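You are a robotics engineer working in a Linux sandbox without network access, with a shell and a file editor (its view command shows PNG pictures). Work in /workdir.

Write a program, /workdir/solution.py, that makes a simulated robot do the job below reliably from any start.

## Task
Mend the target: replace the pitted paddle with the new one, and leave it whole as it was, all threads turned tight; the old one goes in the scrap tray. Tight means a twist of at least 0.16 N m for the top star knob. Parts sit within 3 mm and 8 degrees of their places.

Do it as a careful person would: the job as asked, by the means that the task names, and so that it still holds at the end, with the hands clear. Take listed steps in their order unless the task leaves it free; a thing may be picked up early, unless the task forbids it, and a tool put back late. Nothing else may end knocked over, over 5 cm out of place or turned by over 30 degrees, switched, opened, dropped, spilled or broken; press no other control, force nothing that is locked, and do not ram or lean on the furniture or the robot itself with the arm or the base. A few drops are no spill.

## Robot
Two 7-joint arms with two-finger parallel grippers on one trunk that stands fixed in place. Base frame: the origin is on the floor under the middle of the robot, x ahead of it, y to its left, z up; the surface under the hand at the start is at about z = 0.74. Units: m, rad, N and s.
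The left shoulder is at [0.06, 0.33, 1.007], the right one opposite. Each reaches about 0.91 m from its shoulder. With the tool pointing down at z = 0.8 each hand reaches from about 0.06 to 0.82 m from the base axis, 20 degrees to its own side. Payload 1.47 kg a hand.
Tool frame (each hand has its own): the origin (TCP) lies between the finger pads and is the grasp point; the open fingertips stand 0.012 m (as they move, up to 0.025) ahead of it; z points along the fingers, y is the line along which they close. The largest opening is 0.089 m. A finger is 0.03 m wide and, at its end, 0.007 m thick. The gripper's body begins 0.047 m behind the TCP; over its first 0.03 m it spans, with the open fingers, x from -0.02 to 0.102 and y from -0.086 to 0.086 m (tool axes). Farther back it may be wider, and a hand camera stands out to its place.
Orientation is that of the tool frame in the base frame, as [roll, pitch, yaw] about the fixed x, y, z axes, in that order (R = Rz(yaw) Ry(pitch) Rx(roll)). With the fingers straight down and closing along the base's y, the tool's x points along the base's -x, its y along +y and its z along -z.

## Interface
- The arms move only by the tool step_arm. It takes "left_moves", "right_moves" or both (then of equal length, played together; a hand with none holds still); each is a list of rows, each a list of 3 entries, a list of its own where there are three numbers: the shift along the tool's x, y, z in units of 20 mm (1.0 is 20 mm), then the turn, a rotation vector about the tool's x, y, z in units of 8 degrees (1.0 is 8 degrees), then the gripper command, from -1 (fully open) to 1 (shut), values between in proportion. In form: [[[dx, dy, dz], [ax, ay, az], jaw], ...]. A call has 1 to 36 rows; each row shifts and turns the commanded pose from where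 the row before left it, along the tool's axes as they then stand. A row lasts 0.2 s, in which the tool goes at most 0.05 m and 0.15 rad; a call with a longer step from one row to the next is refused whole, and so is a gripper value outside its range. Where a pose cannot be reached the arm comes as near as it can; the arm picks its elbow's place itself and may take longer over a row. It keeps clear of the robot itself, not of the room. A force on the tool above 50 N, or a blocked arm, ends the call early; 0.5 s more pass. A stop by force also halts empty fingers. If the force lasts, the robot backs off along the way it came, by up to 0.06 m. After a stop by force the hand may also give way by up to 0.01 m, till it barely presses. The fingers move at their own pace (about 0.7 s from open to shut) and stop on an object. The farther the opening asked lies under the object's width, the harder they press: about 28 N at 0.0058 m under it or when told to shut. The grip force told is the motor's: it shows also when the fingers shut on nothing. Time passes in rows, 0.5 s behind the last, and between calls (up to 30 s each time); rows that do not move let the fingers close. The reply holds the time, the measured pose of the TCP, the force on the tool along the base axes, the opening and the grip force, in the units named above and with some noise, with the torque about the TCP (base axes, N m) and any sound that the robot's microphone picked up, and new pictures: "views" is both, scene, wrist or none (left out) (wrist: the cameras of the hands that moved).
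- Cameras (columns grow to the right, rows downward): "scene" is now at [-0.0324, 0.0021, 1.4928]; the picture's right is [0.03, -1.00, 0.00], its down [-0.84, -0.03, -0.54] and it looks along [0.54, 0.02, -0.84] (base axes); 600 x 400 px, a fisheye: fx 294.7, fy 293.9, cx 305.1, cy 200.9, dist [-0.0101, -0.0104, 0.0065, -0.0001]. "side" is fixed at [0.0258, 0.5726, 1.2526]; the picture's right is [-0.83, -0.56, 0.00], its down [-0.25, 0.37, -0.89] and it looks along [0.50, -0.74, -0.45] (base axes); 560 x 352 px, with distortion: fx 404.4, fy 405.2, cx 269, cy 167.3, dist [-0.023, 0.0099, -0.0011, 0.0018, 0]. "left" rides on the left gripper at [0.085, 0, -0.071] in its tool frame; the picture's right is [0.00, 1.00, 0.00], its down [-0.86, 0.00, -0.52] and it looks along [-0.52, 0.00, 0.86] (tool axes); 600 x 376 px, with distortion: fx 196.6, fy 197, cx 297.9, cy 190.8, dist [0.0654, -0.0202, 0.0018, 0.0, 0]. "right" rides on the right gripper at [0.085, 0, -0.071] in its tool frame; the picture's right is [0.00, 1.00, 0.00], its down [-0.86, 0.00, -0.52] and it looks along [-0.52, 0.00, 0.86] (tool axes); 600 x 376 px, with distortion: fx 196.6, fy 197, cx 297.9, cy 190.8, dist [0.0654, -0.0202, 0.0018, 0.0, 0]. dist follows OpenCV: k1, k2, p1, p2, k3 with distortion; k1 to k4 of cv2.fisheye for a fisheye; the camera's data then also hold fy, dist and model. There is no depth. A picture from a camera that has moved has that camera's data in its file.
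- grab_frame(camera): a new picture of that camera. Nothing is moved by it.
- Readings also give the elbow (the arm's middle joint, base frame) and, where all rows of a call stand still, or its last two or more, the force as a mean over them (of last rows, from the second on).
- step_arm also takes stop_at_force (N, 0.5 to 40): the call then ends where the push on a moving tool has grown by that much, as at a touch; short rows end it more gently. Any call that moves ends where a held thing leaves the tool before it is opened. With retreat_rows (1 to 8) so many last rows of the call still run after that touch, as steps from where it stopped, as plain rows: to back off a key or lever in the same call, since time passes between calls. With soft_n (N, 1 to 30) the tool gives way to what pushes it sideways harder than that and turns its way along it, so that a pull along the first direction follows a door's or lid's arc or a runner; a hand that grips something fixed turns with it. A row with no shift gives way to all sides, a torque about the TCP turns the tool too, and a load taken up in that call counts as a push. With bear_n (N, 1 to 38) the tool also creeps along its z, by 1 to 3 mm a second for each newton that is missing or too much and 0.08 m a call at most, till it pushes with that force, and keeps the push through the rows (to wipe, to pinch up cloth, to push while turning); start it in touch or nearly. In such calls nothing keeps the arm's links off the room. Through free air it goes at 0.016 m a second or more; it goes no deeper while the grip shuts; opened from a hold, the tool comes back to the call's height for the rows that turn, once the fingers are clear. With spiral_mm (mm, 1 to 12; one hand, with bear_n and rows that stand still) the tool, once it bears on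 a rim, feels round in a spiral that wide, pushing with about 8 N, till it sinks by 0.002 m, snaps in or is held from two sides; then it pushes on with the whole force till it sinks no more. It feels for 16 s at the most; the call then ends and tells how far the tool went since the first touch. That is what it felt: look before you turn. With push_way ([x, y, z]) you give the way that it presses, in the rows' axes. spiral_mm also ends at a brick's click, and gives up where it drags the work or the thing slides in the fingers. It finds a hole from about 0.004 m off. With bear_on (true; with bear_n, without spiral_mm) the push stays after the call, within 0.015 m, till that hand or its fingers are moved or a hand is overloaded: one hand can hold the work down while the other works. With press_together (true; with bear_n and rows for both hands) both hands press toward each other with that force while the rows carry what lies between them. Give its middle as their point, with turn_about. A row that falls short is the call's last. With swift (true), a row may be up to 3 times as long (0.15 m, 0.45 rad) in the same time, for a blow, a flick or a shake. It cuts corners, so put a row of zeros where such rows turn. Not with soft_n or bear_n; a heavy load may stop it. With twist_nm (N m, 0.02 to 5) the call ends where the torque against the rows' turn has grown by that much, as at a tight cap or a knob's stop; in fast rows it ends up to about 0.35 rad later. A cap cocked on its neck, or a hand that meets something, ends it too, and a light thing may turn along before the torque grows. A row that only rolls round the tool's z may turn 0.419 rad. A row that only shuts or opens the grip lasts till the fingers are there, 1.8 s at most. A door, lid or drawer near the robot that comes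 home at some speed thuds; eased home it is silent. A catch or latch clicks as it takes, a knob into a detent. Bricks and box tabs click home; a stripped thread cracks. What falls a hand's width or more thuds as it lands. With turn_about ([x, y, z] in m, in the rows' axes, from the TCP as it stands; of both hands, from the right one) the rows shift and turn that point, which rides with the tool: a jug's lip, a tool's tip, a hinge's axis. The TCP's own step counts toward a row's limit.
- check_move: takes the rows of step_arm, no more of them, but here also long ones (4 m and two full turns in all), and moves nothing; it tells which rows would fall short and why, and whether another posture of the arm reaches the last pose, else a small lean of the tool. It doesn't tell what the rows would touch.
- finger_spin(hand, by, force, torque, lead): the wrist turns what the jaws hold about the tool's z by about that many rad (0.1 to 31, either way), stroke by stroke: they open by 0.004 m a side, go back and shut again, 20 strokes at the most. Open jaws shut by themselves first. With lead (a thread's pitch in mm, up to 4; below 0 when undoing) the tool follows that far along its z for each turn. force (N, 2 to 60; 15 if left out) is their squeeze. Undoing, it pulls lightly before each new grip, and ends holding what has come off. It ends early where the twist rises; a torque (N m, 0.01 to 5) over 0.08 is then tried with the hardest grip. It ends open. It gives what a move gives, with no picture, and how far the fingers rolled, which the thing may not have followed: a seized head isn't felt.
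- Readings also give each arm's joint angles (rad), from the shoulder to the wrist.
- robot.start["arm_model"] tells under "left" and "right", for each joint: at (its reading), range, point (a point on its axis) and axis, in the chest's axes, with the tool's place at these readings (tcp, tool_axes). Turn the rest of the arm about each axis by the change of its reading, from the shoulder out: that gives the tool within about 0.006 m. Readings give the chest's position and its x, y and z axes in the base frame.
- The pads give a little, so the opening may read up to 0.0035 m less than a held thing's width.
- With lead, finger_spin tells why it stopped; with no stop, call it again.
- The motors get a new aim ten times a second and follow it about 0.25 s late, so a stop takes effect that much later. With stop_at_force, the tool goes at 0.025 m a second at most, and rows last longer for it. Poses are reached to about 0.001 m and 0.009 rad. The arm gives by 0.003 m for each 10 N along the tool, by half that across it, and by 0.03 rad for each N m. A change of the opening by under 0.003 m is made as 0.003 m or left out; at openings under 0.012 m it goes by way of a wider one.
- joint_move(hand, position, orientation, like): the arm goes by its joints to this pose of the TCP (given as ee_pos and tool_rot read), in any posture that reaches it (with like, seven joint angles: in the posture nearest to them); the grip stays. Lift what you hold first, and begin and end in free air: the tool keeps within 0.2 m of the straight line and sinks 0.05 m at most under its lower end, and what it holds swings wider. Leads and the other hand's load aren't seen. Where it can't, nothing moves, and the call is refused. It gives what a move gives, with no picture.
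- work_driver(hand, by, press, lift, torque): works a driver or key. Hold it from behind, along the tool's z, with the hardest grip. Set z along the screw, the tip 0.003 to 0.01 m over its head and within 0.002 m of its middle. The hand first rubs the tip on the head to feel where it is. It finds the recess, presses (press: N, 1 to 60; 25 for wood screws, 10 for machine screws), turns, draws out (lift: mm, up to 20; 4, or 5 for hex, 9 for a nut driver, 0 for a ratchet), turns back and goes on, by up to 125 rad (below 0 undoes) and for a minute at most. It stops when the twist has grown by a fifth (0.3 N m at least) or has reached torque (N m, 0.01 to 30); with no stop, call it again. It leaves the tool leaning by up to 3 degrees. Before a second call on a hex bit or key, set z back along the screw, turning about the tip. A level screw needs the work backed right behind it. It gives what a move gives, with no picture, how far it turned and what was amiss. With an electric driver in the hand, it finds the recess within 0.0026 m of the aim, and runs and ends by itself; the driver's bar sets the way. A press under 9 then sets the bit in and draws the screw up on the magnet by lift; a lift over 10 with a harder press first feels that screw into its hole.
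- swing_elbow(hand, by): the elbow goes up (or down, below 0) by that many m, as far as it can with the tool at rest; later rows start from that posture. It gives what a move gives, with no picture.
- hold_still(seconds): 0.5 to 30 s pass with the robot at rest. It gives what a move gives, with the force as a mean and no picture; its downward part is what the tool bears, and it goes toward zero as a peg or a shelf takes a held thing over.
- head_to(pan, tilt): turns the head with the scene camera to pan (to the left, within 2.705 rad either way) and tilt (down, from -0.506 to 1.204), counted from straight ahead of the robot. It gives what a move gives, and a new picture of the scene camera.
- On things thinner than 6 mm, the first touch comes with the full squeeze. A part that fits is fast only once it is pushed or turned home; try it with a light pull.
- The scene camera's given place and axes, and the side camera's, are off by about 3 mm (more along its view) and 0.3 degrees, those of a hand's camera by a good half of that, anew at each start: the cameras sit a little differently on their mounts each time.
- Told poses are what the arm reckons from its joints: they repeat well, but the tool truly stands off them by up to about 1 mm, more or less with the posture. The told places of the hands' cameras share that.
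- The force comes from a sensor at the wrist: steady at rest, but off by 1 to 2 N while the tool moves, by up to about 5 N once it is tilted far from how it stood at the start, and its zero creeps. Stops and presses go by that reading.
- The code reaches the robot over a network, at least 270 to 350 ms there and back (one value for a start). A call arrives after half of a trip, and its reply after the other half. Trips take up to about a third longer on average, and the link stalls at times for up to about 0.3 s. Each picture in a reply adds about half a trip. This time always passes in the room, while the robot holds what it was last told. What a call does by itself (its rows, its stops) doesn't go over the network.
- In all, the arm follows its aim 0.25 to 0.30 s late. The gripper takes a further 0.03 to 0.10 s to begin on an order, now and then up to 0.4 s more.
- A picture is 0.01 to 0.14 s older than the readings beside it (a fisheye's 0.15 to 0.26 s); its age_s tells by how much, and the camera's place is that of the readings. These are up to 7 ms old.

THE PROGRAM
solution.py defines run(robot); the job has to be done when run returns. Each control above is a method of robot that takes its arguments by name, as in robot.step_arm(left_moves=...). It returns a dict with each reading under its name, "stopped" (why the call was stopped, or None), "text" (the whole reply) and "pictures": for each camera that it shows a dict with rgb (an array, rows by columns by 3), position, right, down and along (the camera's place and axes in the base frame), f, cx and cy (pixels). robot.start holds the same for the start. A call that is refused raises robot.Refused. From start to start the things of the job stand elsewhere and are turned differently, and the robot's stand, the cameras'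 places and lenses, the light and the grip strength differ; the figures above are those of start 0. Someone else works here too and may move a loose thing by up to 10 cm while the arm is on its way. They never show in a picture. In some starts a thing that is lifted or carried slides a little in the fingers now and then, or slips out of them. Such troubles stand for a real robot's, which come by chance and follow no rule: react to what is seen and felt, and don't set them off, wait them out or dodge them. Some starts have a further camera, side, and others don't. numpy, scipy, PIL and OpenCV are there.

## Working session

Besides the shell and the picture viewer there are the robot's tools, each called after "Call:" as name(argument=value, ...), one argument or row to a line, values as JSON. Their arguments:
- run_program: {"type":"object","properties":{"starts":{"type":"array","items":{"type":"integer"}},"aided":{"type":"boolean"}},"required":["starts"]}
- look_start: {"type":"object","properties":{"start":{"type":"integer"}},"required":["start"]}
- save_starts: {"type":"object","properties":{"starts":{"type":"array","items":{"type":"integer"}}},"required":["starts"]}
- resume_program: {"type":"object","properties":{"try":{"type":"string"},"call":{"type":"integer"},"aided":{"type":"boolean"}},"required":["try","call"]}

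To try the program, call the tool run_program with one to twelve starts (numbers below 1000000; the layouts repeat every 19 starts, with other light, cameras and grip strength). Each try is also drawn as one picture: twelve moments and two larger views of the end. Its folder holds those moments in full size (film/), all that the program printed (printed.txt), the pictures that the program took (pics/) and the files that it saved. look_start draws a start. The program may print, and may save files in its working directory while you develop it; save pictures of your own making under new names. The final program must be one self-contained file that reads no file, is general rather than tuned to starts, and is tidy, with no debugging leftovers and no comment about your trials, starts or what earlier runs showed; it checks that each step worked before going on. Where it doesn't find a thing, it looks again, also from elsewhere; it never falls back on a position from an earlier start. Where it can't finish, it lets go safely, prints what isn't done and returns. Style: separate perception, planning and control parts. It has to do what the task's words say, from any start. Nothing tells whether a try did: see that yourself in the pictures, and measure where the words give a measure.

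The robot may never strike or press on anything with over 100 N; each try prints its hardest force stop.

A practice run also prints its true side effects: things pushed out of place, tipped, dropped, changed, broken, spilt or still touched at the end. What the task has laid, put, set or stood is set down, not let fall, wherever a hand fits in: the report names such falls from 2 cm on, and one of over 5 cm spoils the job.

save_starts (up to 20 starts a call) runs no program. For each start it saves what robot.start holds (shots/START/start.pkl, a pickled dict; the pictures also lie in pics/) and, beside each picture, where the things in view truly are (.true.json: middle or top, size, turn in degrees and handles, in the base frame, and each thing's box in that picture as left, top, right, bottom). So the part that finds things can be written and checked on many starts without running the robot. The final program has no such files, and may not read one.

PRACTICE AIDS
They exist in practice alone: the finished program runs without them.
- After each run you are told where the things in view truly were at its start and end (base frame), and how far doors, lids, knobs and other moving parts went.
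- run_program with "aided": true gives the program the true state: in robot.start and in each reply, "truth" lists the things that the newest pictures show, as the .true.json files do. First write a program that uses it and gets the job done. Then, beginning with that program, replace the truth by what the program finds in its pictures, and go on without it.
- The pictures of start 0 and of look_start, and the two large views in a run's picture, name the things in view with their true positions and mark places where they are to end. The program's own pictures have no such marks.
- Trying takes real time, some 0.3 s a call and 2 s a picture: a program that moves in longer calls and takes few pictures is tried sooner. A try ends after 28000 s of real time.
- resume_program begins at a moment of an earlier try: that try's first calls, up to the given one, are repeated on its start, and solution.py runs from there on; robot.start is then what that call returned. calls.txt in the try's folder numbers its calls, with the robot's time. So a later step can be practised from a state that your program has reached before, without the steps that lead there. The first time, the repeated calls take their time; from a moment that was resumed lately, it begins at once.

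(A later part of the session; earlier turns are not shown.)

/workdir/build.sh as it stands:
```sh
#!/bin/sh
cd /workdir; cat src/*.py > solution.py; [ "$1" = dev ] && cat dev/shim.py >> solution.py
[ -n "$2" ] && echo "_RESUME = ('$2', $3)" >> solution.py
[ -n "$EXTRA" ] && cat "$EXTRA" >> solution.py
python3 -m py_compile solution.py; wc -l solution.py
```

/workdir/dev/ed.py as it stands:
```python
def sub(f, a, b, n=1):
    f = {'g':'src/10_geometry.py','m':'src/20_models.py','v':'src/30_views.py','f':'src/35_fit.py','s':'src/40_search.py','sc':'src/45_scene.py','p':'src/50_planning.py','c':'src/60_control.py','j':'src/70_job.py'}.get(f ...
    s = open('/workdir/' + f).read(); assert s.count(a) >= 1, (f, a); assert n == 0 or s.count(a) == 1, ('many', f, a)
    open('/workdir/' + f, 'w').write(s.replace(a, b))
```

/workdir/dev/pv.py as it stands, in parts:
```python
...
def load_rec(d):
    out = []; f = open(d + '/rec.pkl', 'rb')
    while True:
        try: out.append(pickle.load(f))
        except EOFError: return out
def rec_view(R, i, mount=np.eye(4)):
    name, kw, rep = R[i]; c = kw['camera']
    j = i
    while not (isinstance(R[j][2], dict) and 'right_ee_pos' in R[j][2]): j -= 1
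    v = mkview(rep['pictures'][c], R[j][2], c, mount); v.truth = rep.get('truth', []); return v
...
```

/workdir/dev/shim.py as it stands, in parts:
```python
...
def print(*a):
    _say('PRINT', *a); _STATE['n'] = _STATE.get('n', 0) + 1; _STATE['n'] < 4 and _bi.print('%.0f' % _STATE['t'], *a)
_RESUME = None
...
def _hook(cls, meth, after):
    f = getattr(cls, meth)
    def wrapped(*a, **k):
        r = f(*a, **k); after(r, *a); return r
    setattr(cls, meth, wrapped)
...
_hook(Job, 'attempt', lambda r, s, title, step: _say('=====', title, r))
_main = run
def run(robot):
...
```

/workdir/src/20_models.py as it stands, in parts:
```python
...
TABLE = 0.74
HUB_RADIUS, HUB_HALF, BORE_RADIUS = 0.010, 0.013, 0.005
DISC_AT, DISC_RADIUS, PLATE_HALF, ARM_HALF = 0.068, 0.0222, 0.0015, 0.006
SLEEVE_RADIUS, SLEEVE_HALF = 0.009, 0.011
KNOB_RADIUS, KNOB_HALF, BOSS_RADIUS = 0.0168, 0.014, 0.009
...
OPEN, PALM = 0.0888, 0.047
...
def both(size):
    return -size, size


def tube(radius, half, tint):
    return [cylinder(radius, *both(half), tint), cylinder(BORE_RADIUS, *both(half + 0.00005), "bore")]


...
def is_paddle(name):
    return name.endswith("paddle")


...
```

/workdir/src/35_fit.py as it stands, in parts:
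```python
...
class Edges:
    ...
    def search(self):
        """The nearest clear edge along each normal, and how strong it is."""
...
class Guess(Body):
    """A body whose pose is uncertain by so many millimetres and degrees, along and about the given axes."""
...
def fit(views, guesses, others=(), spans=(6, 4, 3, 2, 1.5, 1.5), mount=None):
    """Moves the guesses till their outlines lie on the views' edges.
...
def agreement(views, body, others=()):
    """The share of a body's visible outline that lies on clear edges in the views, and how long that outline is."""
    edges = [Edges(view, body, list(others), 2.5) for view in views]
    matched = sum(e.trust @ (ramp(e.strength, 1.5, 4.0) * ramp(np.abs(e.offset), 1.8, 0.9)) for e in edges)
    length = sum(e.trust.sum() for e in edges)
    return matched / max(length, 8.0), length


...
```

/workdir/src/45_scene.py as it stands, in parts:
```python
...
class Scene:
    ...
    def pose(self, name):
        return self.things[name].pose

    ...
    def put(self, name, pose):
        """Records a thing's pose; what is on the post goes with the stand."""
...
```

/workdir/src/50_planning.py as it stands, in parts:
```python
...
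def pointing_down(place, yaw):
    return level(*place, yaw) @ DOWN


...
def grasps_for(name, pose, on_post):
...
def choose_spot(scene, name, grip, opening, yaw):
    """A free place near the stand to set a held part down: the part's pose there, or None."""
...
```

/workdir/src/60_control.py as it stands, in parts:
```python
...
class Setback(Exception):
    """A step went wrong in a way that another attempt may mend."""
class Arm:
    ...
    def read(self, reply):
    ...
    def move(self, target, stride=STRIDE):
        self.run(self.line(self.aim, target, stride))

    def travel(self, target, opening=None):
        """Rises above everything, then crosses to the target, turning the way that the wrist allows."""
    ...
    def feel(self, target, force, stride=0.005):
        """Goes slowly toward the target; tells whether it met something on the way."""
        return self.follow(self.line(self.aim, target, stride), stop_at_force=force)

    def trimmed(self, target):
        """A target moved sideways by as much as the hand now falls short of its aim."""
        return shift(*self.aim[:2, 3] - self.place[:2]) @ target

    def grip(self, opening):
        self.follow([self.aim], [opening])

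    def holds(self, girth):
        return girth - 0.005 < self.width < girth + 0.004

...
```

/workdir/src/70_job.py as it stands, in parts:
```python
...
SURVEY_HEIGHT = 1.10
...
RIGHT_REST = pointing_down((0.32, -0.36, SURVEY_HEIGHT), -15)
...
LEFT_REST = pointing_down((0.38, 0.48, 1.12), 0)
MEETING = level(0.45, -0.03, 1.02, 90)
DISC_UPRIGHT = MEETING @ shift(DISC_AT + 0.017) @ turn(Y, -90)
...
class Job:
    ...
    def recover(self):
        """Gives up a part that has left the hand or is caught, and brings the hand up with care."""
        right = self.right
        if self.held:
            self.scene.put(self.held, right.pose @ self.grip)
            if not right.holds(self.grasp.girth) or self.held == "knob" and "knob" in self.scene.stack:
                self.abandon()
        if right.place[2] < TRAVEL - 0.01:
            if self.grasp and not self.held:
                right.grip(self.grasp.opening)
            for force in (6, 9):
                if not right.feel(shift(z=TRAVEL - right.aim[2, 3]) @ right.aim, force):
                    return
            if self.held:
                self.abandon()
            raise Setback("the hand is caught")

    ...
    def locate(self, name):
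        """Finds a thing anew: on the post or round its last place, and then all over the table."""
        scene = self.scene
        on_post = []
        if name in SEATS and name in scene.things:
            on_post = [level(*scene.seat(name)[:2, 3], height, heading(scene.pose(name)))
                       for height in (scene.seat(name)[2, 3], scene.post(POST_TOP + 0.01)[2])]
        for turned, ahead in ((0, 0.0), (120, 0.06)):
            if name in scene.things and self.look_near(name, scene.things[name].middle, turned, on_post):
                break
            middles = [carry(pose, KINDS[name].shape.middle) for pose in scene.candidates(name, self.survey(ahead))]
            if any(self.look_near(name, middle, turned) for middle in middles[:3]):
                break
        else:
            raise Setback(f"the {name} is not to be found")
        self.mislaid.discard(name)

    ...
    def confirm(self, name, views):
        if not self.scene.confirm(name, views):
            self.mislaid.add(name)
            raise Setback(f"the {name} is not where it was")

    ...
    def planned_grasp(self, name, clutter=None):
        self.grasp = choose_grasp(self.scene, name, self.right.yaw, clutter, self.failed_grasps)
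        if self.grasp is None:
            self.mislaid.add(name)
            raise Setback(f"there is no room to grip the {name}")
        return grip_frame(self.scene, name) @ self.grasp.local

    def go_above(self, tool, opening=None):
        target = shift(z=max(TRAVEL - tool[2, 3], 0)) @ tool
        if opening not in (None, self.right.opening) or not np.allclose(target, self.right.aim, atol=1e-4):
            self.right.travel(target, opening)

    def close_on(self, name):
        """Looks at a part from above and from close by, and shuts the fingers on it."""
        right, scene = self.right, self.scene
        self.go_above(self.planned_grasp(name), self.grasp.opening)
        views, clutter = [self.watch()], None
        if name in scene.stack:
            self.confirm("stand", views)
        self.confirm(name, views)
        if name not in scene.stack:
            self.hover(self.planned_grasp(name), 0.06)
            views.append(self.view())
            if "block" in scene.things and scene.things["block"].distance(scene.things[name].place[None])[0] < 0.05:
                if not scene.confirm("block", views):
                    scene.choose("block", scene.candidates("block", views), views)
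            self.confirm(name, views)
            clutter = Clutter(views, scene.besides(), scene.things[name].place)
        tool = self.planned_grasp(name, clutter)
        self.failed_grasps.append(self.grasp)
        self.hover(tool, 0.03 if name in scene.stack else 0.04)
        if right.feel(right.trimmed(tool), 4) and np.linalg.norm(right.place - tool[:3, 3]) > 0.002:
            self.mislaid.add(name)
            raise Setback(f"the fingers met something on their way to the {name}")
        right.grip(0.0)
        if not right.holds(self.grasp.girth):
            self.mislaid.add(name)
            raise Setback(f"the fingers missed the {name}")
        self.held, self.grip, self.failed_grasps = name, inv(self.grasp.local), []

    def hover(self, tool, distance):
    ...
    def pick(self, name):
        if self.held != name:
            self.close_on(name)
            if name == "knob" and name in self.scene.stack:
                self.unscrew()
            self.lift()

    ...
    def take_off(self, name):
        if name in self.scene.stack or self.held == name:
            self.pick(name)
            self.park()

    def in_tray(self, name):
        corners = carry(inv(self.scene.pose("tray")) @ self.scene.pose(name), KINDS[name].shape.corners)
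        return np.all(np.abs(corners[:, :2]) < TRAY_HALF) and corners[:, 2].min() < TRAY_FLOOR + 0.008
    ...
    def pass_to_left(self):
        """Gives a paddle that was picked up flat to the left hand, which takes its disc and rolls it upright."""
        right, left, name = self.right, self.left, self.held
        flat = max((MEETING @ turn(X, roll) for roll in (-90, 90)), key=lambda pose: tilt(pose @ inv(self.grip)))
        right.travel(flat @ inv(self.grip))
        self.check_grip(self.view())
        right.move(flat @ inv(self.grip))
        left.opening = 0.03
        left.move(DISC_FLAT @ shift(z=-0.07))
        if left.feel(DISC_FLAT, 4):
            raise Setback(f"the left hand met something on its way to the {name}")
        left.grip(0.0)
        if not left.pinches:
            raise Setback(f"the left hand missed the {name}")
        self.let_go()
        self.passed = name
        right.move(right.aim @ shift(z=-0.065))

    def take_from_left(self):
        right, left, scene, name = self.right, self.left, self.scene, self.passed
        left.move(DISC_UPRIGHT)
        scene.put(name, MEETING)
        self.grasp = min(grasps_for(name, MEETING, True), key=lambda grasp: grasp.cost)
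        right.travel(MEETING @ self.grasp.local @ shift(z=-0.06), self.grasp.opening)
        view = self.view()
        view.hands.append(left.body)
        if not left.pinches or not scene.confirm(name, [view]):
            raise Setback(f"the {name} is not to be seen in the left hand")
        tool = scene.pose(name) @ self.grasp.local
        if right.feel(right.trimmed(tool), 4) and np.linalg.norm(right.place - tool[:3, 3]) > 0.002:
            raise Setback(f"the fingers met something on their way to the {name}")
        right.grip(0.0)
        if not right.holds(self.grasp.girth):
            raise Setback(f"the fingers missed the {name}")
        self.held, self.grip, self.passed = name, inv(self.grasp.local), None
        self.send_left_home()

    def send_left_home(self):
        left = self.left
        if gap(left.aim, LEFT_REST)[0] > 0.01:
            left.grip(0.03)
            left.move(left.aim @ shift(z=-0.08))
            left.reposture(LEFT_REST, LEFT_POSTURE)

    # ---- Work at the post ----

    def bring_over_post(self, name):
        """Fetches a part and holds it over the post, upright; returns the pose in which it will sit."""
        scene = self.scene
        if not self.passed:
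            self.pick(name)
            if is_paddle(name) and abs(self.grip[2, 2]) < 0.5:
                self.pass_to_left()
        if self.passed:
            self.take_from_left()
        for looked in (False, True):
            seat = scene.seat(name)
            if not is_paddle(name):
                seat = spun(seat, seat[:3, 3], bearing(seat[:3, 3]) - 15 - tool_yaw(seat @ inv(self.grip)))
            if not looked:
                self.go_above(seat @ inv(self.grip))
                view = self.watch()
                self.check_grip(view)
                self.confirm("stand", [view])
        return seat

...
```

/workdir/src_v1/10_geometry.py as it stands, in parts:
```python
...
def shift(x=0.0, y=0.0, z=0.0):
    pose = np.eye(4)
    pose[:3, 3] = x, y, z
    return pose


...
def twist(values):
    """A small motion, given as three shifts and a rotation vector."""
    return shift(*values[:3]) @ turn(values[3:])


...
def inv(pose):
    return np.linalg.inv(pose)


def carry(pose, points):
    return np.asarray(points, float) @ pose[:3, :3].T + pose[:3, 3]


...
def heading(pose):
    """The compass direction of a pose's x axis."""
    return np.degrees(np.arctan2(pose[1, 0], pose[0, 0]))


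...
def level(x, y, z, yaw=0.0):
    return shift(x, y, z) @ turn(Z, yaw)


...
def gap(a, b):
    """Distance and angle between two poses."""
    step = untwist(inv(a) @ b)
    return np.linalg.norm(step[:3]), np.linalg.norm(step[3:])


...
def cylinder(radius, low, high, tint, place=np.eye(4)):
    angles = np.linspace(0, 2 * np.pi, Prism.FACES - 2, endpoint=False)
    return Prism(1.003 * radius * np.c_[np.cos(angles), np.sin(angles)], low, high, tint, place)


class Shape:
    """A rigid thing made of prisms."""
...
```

View /workdir/pics/m.png

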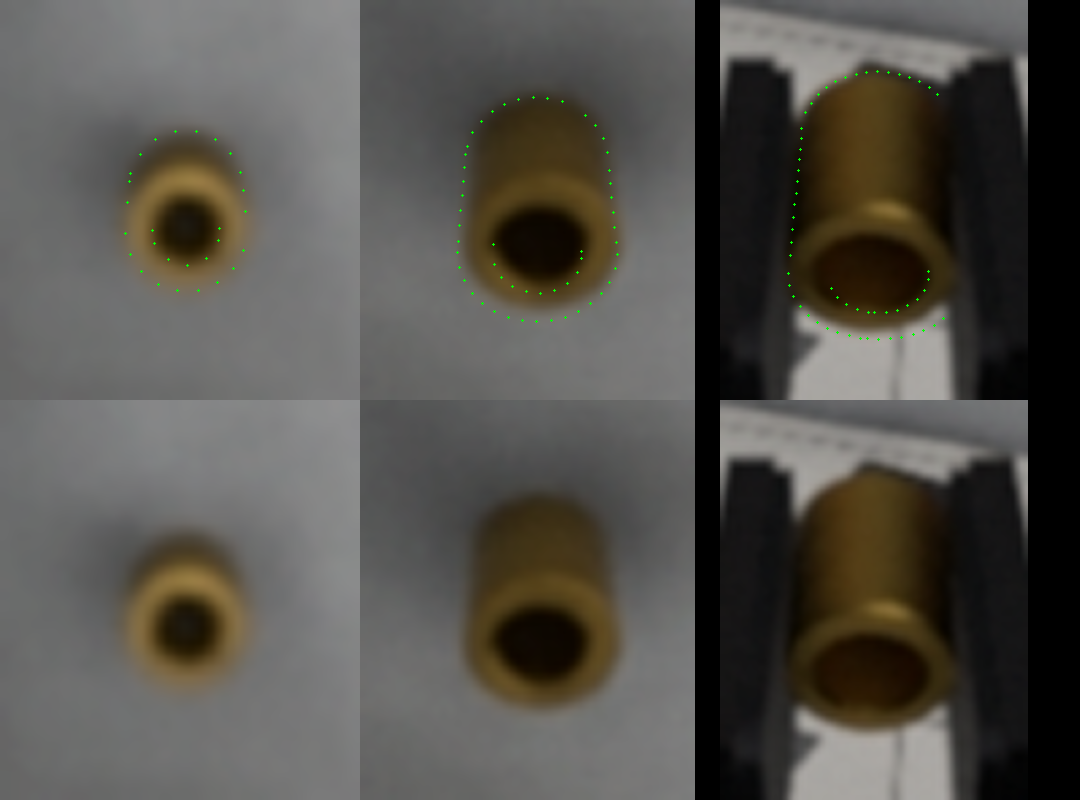

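```bash
cd /workdir; cat >> dev/pv.py <<'E'
import re
def mount_of(d):
    m = re.search(r'calibrate True \[([^\]]*)\]', open(d + '/trace.txt').read())
    return twist(np.array(m.group(1).split(), float) / [1e3, 1e3, 1e3, 1, 1, 1]) if m else None
E
cat > dev/k3.py <<'E'
exec(open('/workdir/dev/pv.py').read())
D=[]
for d in sorted(glob.glob('runs/01[2367]_start*')):
    if not os.path.exists(d+'/rec.pkl'): continue
    mount=mount_of(d)
    if mount is None: continue
    R=load_rec(d)
    for i,(n,kw,rep) in enumerate(R):
        if n!='grab_frame' or kw['camera']!='right': continue
        v=rec_view(R,i,mount)
        tool=v.hands[0].pose
        for t in v.truth:
            if t['name']=='brass sleeve' and t['tilt']<8:
                c=np.array(t['centre']); loc=carry(inv(tool),c)
                kind='hand' if np.linalg.norm(loc)<0.035 and c[2]>0.93 else 'table' if c[2]<0.755 and np.linalg.norm(loc[:2])<0.01 else None
                if kind: v.likenesses={}; D.append((d,i,kind,c,v))
print(len(D),[(d[5:],i,k) for d,i,k,_,_ in D])
for e in D: e[4].truth=None
pickle.dump(D,open('/tmp/sl.pkl','wb'))
E
python3 dev/k3.py
cat > dev/k4.py <<'E'
exec(open('/workdir/dev/pv.py').read())
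D=pickle.load(open('/tmp/sl.pkl','rb'))
for ch,r,bore in [(0,0.009,0.005),(0.0008,0.009,0.005),(0.0012,0.009,0.005),(0.0012,0.009,0.0055),(0.0016,0.009,0.005),(0.0012,0.0088,0.005),(0.0012,0.009,0.0047)]:
    sh=Shape([cylinder(r,*both(0.011-ch),'brass'),cylinder(r-ch,*both(0.011),'brass'),cylinder(bore,*both(0.01105),'bore')])
    out={'hand':[],'table':[]}
    for d,i,k,c,v in D:
        tool=v.hands[0].pose
        g=Guess(sh,level(*c),(3,3,3,1,1,1)); fit([v],[g],[],(4,3,2,1.5,1.5))
        out[k].append(np.r_[(tool[:3,:3].T@(g.place-c))*1000,agreement([v],g)[0]])
    print(ch,r,bore,*[(k,np.mean(o,0).round(2),np.std(o,0).round(2)) for k,o in out.items()])
E
python3 dev/k4.py
```

```text
29 [('012_start0', 91, 'hand'), ('012_start0', 98, 'table'), ('012_start4', 92, 'hand'), ('012_start4', 99, 'table'), ('012_start4', 143, 'table'), ('012_start4', 145, 'table'), ('012_start4', 152, 'hand'), ('013_start1', 95, 'hand'), ('013_start1', 102, 'table'), ('016_start0', 93, 'hand'), ('016_start0', 100, 'table'), ('016_start1', 93, 'hand'), ('016_start1', 100, 'table'), ('016_start14', 110, 'hand'), ('016_start14', 117, 'table'), ('016_start16', 95, 'hand'), ('016_start16', 102, 'table'), ('016_start3', 94, 'hand'), ('016_start3', 101, 'table'), ('016_start3', 140, 'table'), ('016_start3', 142, 'table'), ('016_start3', 149, 'hand'), ('016_start6', 93, 'hand'), ('016_start6', 100, 'table'), ('017_start0', 93, 'hand'), ('017_start0', 100, 'table'), ('017_start0', 157, 'table'), ('017_start0', 159, 'table'), ('017_start0', 166, 'hand')]
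0 0.009 0.005 ('hand', array([-1.51, -0.19,  2.15,  0.72]), array([2.29, 0.98, 2.14, 0.13])) ('table', array([-2.39,  0.11,  4.56,  0.93]), array([1.27, 0.98, 2.2 , 0.09]))
0.0008 0.009 0.005 ('hand', array([ 0.41, -0.17,  0.09,  0.77]), array([1.28, 0.87, 1.05, 0.14])) ('table', array([-0.48,  0.16,  1.01,  0.94]), array([1.01, 0.95, 1.08, 0.06]))
0.0012 0.009 0.005 ('hand', array([ 1.61, -0.14, -1.31,  0.77]), array([1.44, 0.89, 1.19, 0.15])) ('table', array([-0.03,  0.17,  0.08,  0.94]), array([1.03, 0.93, 0.96, 0.05]))
0.0012 0.009 0.0055 ('hand', array([ 1.57, -0.15, -1.2 ,  0.77]), array([1.4 , 0.86, 1.16, 0.15])) ('table', array([-0.04,  0.15,  0.23,  0.94]), array([0.98, 0.94, 0.95, 0.05]))
0.0016 0.009 0.005 ('hand', array([ 2.6 , -0.13, -2.47,  0.75]), array([1.67, 0.9 , 1.42, 0.14])) ('table', array([ 0.11,  0.16, -0.42,  0.93]), array([1.12, 0.93, 1.02, 0.04]))
0.0012 0.0088 0.005 ('hand', array([ 2.24, -0.14, -2.  ,  0.76]), array([1.57, 0.87, 1.32, 0.14])) ('table', array([ 0.41,  0.16, -0.76,  0.96]), array([1.23, 0.93, 1.  , 0.04]))
0.0012 0.009 0.0047 ('hand', array([ 1.57, -0.19, -1.28,  0.75]), array([1.45, 0.86, 1.18, 0.13])) ('table', array([-0.05,  0.16,  0.03,  0.93]), array([1.04, 0.93, 0.97, 0.04]))
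```

```bash
cd /workdir; cat > /tmp/e.py <<'E'
exec(open('/workdir/dev/ed.py').read())
sub('m','''    return [cylinder(radius, *both(half), tint), cylinder(BORE_RADIUS, *both(half + 0.00005), "bore")]''',
'''    return [cylinder(radius, *both(half - CHAMFER), tint), cylinder(radius - CHAMFER, *both(half), tint),
            cylinder(BORE_RADIUS, *both(half + 0.00005), "bore")]''')
sub('m','SLEEVE_RADIUS, SLEEVE_HALF = 0.009, 0.011','SLEEVE_RADIUS, SLEEVE_HALF, CHAMFER = 0.009, 0.011, 0.0009')
s=open('src/70_job.py').read()
a=s.index('''        self.passed = name
'''); b=s.index('    def send_left_home(self):')
s=s[:a]+'''        self.passed = name
        right.move(right.aim @ shift(z=-0.065))
        left.move(DISC_UPRIGHT)
        self.scene.put(name, MEETING)

    def take_from_left(self):
        right, left, scene, name = self.right, self.left, self.scene, self.passed
        self.grasp = min(grasps_for(name, MEETING, True), key=lambda grasp: grasp.cost)
        for _ in range(3):
            right.travel(scene.pose(name) @ self.grasp.local @ shift(z=-0.06), self.grasp.opening)
            view = self.view()
            view.hands.append(left.body)
            if not scene.confirm(name, [view]):
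                continue
            if self.reach_for(scene.pose(name) @ self.grasp.local):
                self.held, self.grip, self.passed = name, inv(self.grasp.local), None
                return self.send_left_home()
            right.grip(self.grasp.opening)
        raise Setback(f"the {name} cannot be taken from the left hand")

    def empty_left(self):
        """The left hand lowers what it holds onto a free place, and lets go."""
        left, name = self.left, self.passed
        self.right.move(shift(z=SURVEY_HEIGHT - self.right.aim[2, 3]) @ self.right.aim)
        self.right.travel(RIGHT_REST)
        spot = choose_spot(self.scene, name, inv(self.grasp.local), 0.03, 0)
        if left.pinches and spot is not None:
            above = pointing_down((*carry(spot, (DISC_AT / 2, 0, 0))[:2], MEETING[2, 3]), heading(spot) % 180 - 90)
            left.move(above)
            left.feel(shift(z=TABLE + DISC_AT - above[2, 3]) @ above, 3)
            left.grip(0.03)
            left.move(above, 0.015)
            self.scene.put(name, spot)
        self.passed = None
        self.mislaid.add(name)

'''+s[b:]
open('src/70_job.py','w').write(s)
sub('j','''        if not self.passed:
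            self.pick(name)
            if is_paddle(name) and abs(self.grip[2, 2]) < 0.5:
                self.pass_to_left()
        if self.passed:
            self.take_from_left()
''','''        self.pick(name)
        if is_paddle(name) and abs(self.grip[2, 2]) < 0.5:
            self.pass_to_left()
            self.take_from_left()
''')
sub('j','''        right = self.right
        if self.held:
            self.scene.put(self.held, right.pose @ self.grip)
''','''        right = self.right
        if self.passed:
            self.empty_left()
        self.send_left_home()
        if self.held:
            self.scene.put(self.held, right.pose @ self.grip)
''')
sub('j','''        if gap(left.aim, LEFT_REST)[0] > 0.01:
            left.grip(0.03)
''','''        if left.opening < OPEN and gap(left.aim, LEFT_REST)[0] > 0.01:
            left.grip(0.03)
''')
sub('j','''        if right.feel(right.trimmed(tool), 4) and np.linalg.norm(right.place - tool[:3, 3]) > 0.002:
            self.mislaid.add(name)
            raise Setback(f"the fingers met something on their way to the {name}")
        right.grip(0.0)
        if not right.holds(self.grasp.girth):
            self.mislaid.add(name)
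            raise Setback(f"the fingers missed the {name}")
        self.held, self.grip, self.failed_grasps = name, inv(self.grasp.local), []
''','''        if not self.reach_for(tool):
            self.mislaid.add(name)
            raise Setback(f"the fingers did not get hold of the {name}")
        self.held, self.grip, self.failed_grasps = name, inv(self.grasp.local), []

    def reach_for(self, tool):
        """Feels the last of the way to a grasp and shuts the fingers; tells whether they have the part."""
        right = self.right
        if right.feel(right.trimmed(tool), 4) and np.linalg.norm(right.place - tool[:3, 3]) > 0.002:
            return False
        right.grip(0.0)
        return right.holds(self.grasp.girth)
''')
sub('j',"        right, scene = self.right, self.scene\n        self.go_above(self.planned_grasp(name), self.grasp.opening)","        scene = self.scene\n        self.go_above(self.planned_grasp(name), self.grasp.opening)")
s=open('dev/shim.py').read()
s=s.replace("_main = run","""_CASES = open('cases.pkl', 'wb')
def _case(cls, meth):
    f = getattr(cls, meth)
    def wrapped(s, *a):
        state = ({n: b.pose for n, b in s.things.items()}, list(s.stack), s.mount)
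        enc = lambda x: ('view', x.n, x.pose) if isinstance(x, View) else [enc(y) for y in x] if isinstance(x, list) else x
        r = f(s, *a); _pk.dump((meth, [enc(x) for x in a], state, r), _CASES); _CASES.flush(); return r
    setattr(cls, meth, wrapped)
_case(Scene, 'refine'); _case(Scene, 'grip_on')
_hook(Job, 'view', lambda r, s: setattr(r, 'n', s.robot._n))
_main = run""").replace("_STATE['n'] < 4","_STATE['n'] < 3")
open('dev/shim.py','w').write(s)
E
python3 /tmp/e.py; cat > dev/sum.py <<'E'
import sys,re,glob,pickle,numpy as np
for d in sorted(glob.glob('/workdir/runs/%s_start*'%sys.argv[1]),key=lambda d:int(d.split('start')[-1])):
    L=open(d+'/trace.txt').read().split('\n'); T='\n'.join(L); n=int(d.split('start')[-1])
    tz=[re.search(r'Tz (\S+)',l).group(1) for l in L if 'screw_on.tighten r 4' in l]
    F=[np.hypot(*map(float,re.search(r'F \[([^,]*), ([^,]*),',l).groups())) for l in L if re.search(r'(screw_on|unscrew) r',l)]
    print('%d (L%d)'%(n,n%19),'ok' if 'check the target True' in T else 'FAIL','t',L[-2].split()[0],'cpu',L[-2].split()[-1],'seek',T.count('seek_hole'),'Tz',tz[-1:], len(tz),'side %.1f'%max(F or [0]),'heard',re.findall(r'heard: (\w+)',T), 'NONE' if 'NONE' in T else '', 'CRASH' if 'CRASH' in T else '')
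    for l in L:
        if 'PRINT' in l: print('    ',l.replace('PRINT Trying to','').strip()[:130])
        m=re.search(r'grip_on (.*) change \[([^\]]*)\] share (\S+) .* err \[([^\]]*)\]',l)
        if m:
            c=np.abs(np.array(m.group(2).split(),float)); e=np.abs(np.array(m.group(4).split(),float))
            if c[:3].max()>3 or c[3:].max()>(3.5 if 'knob' not in l else 99) or e.max()>2.6 or float(m.group(3))<0.6: print('    ',re.sub(r' +',' ',l).strip()[:170])
E
./build.sh dev
```

```text
1762 solution.py
```

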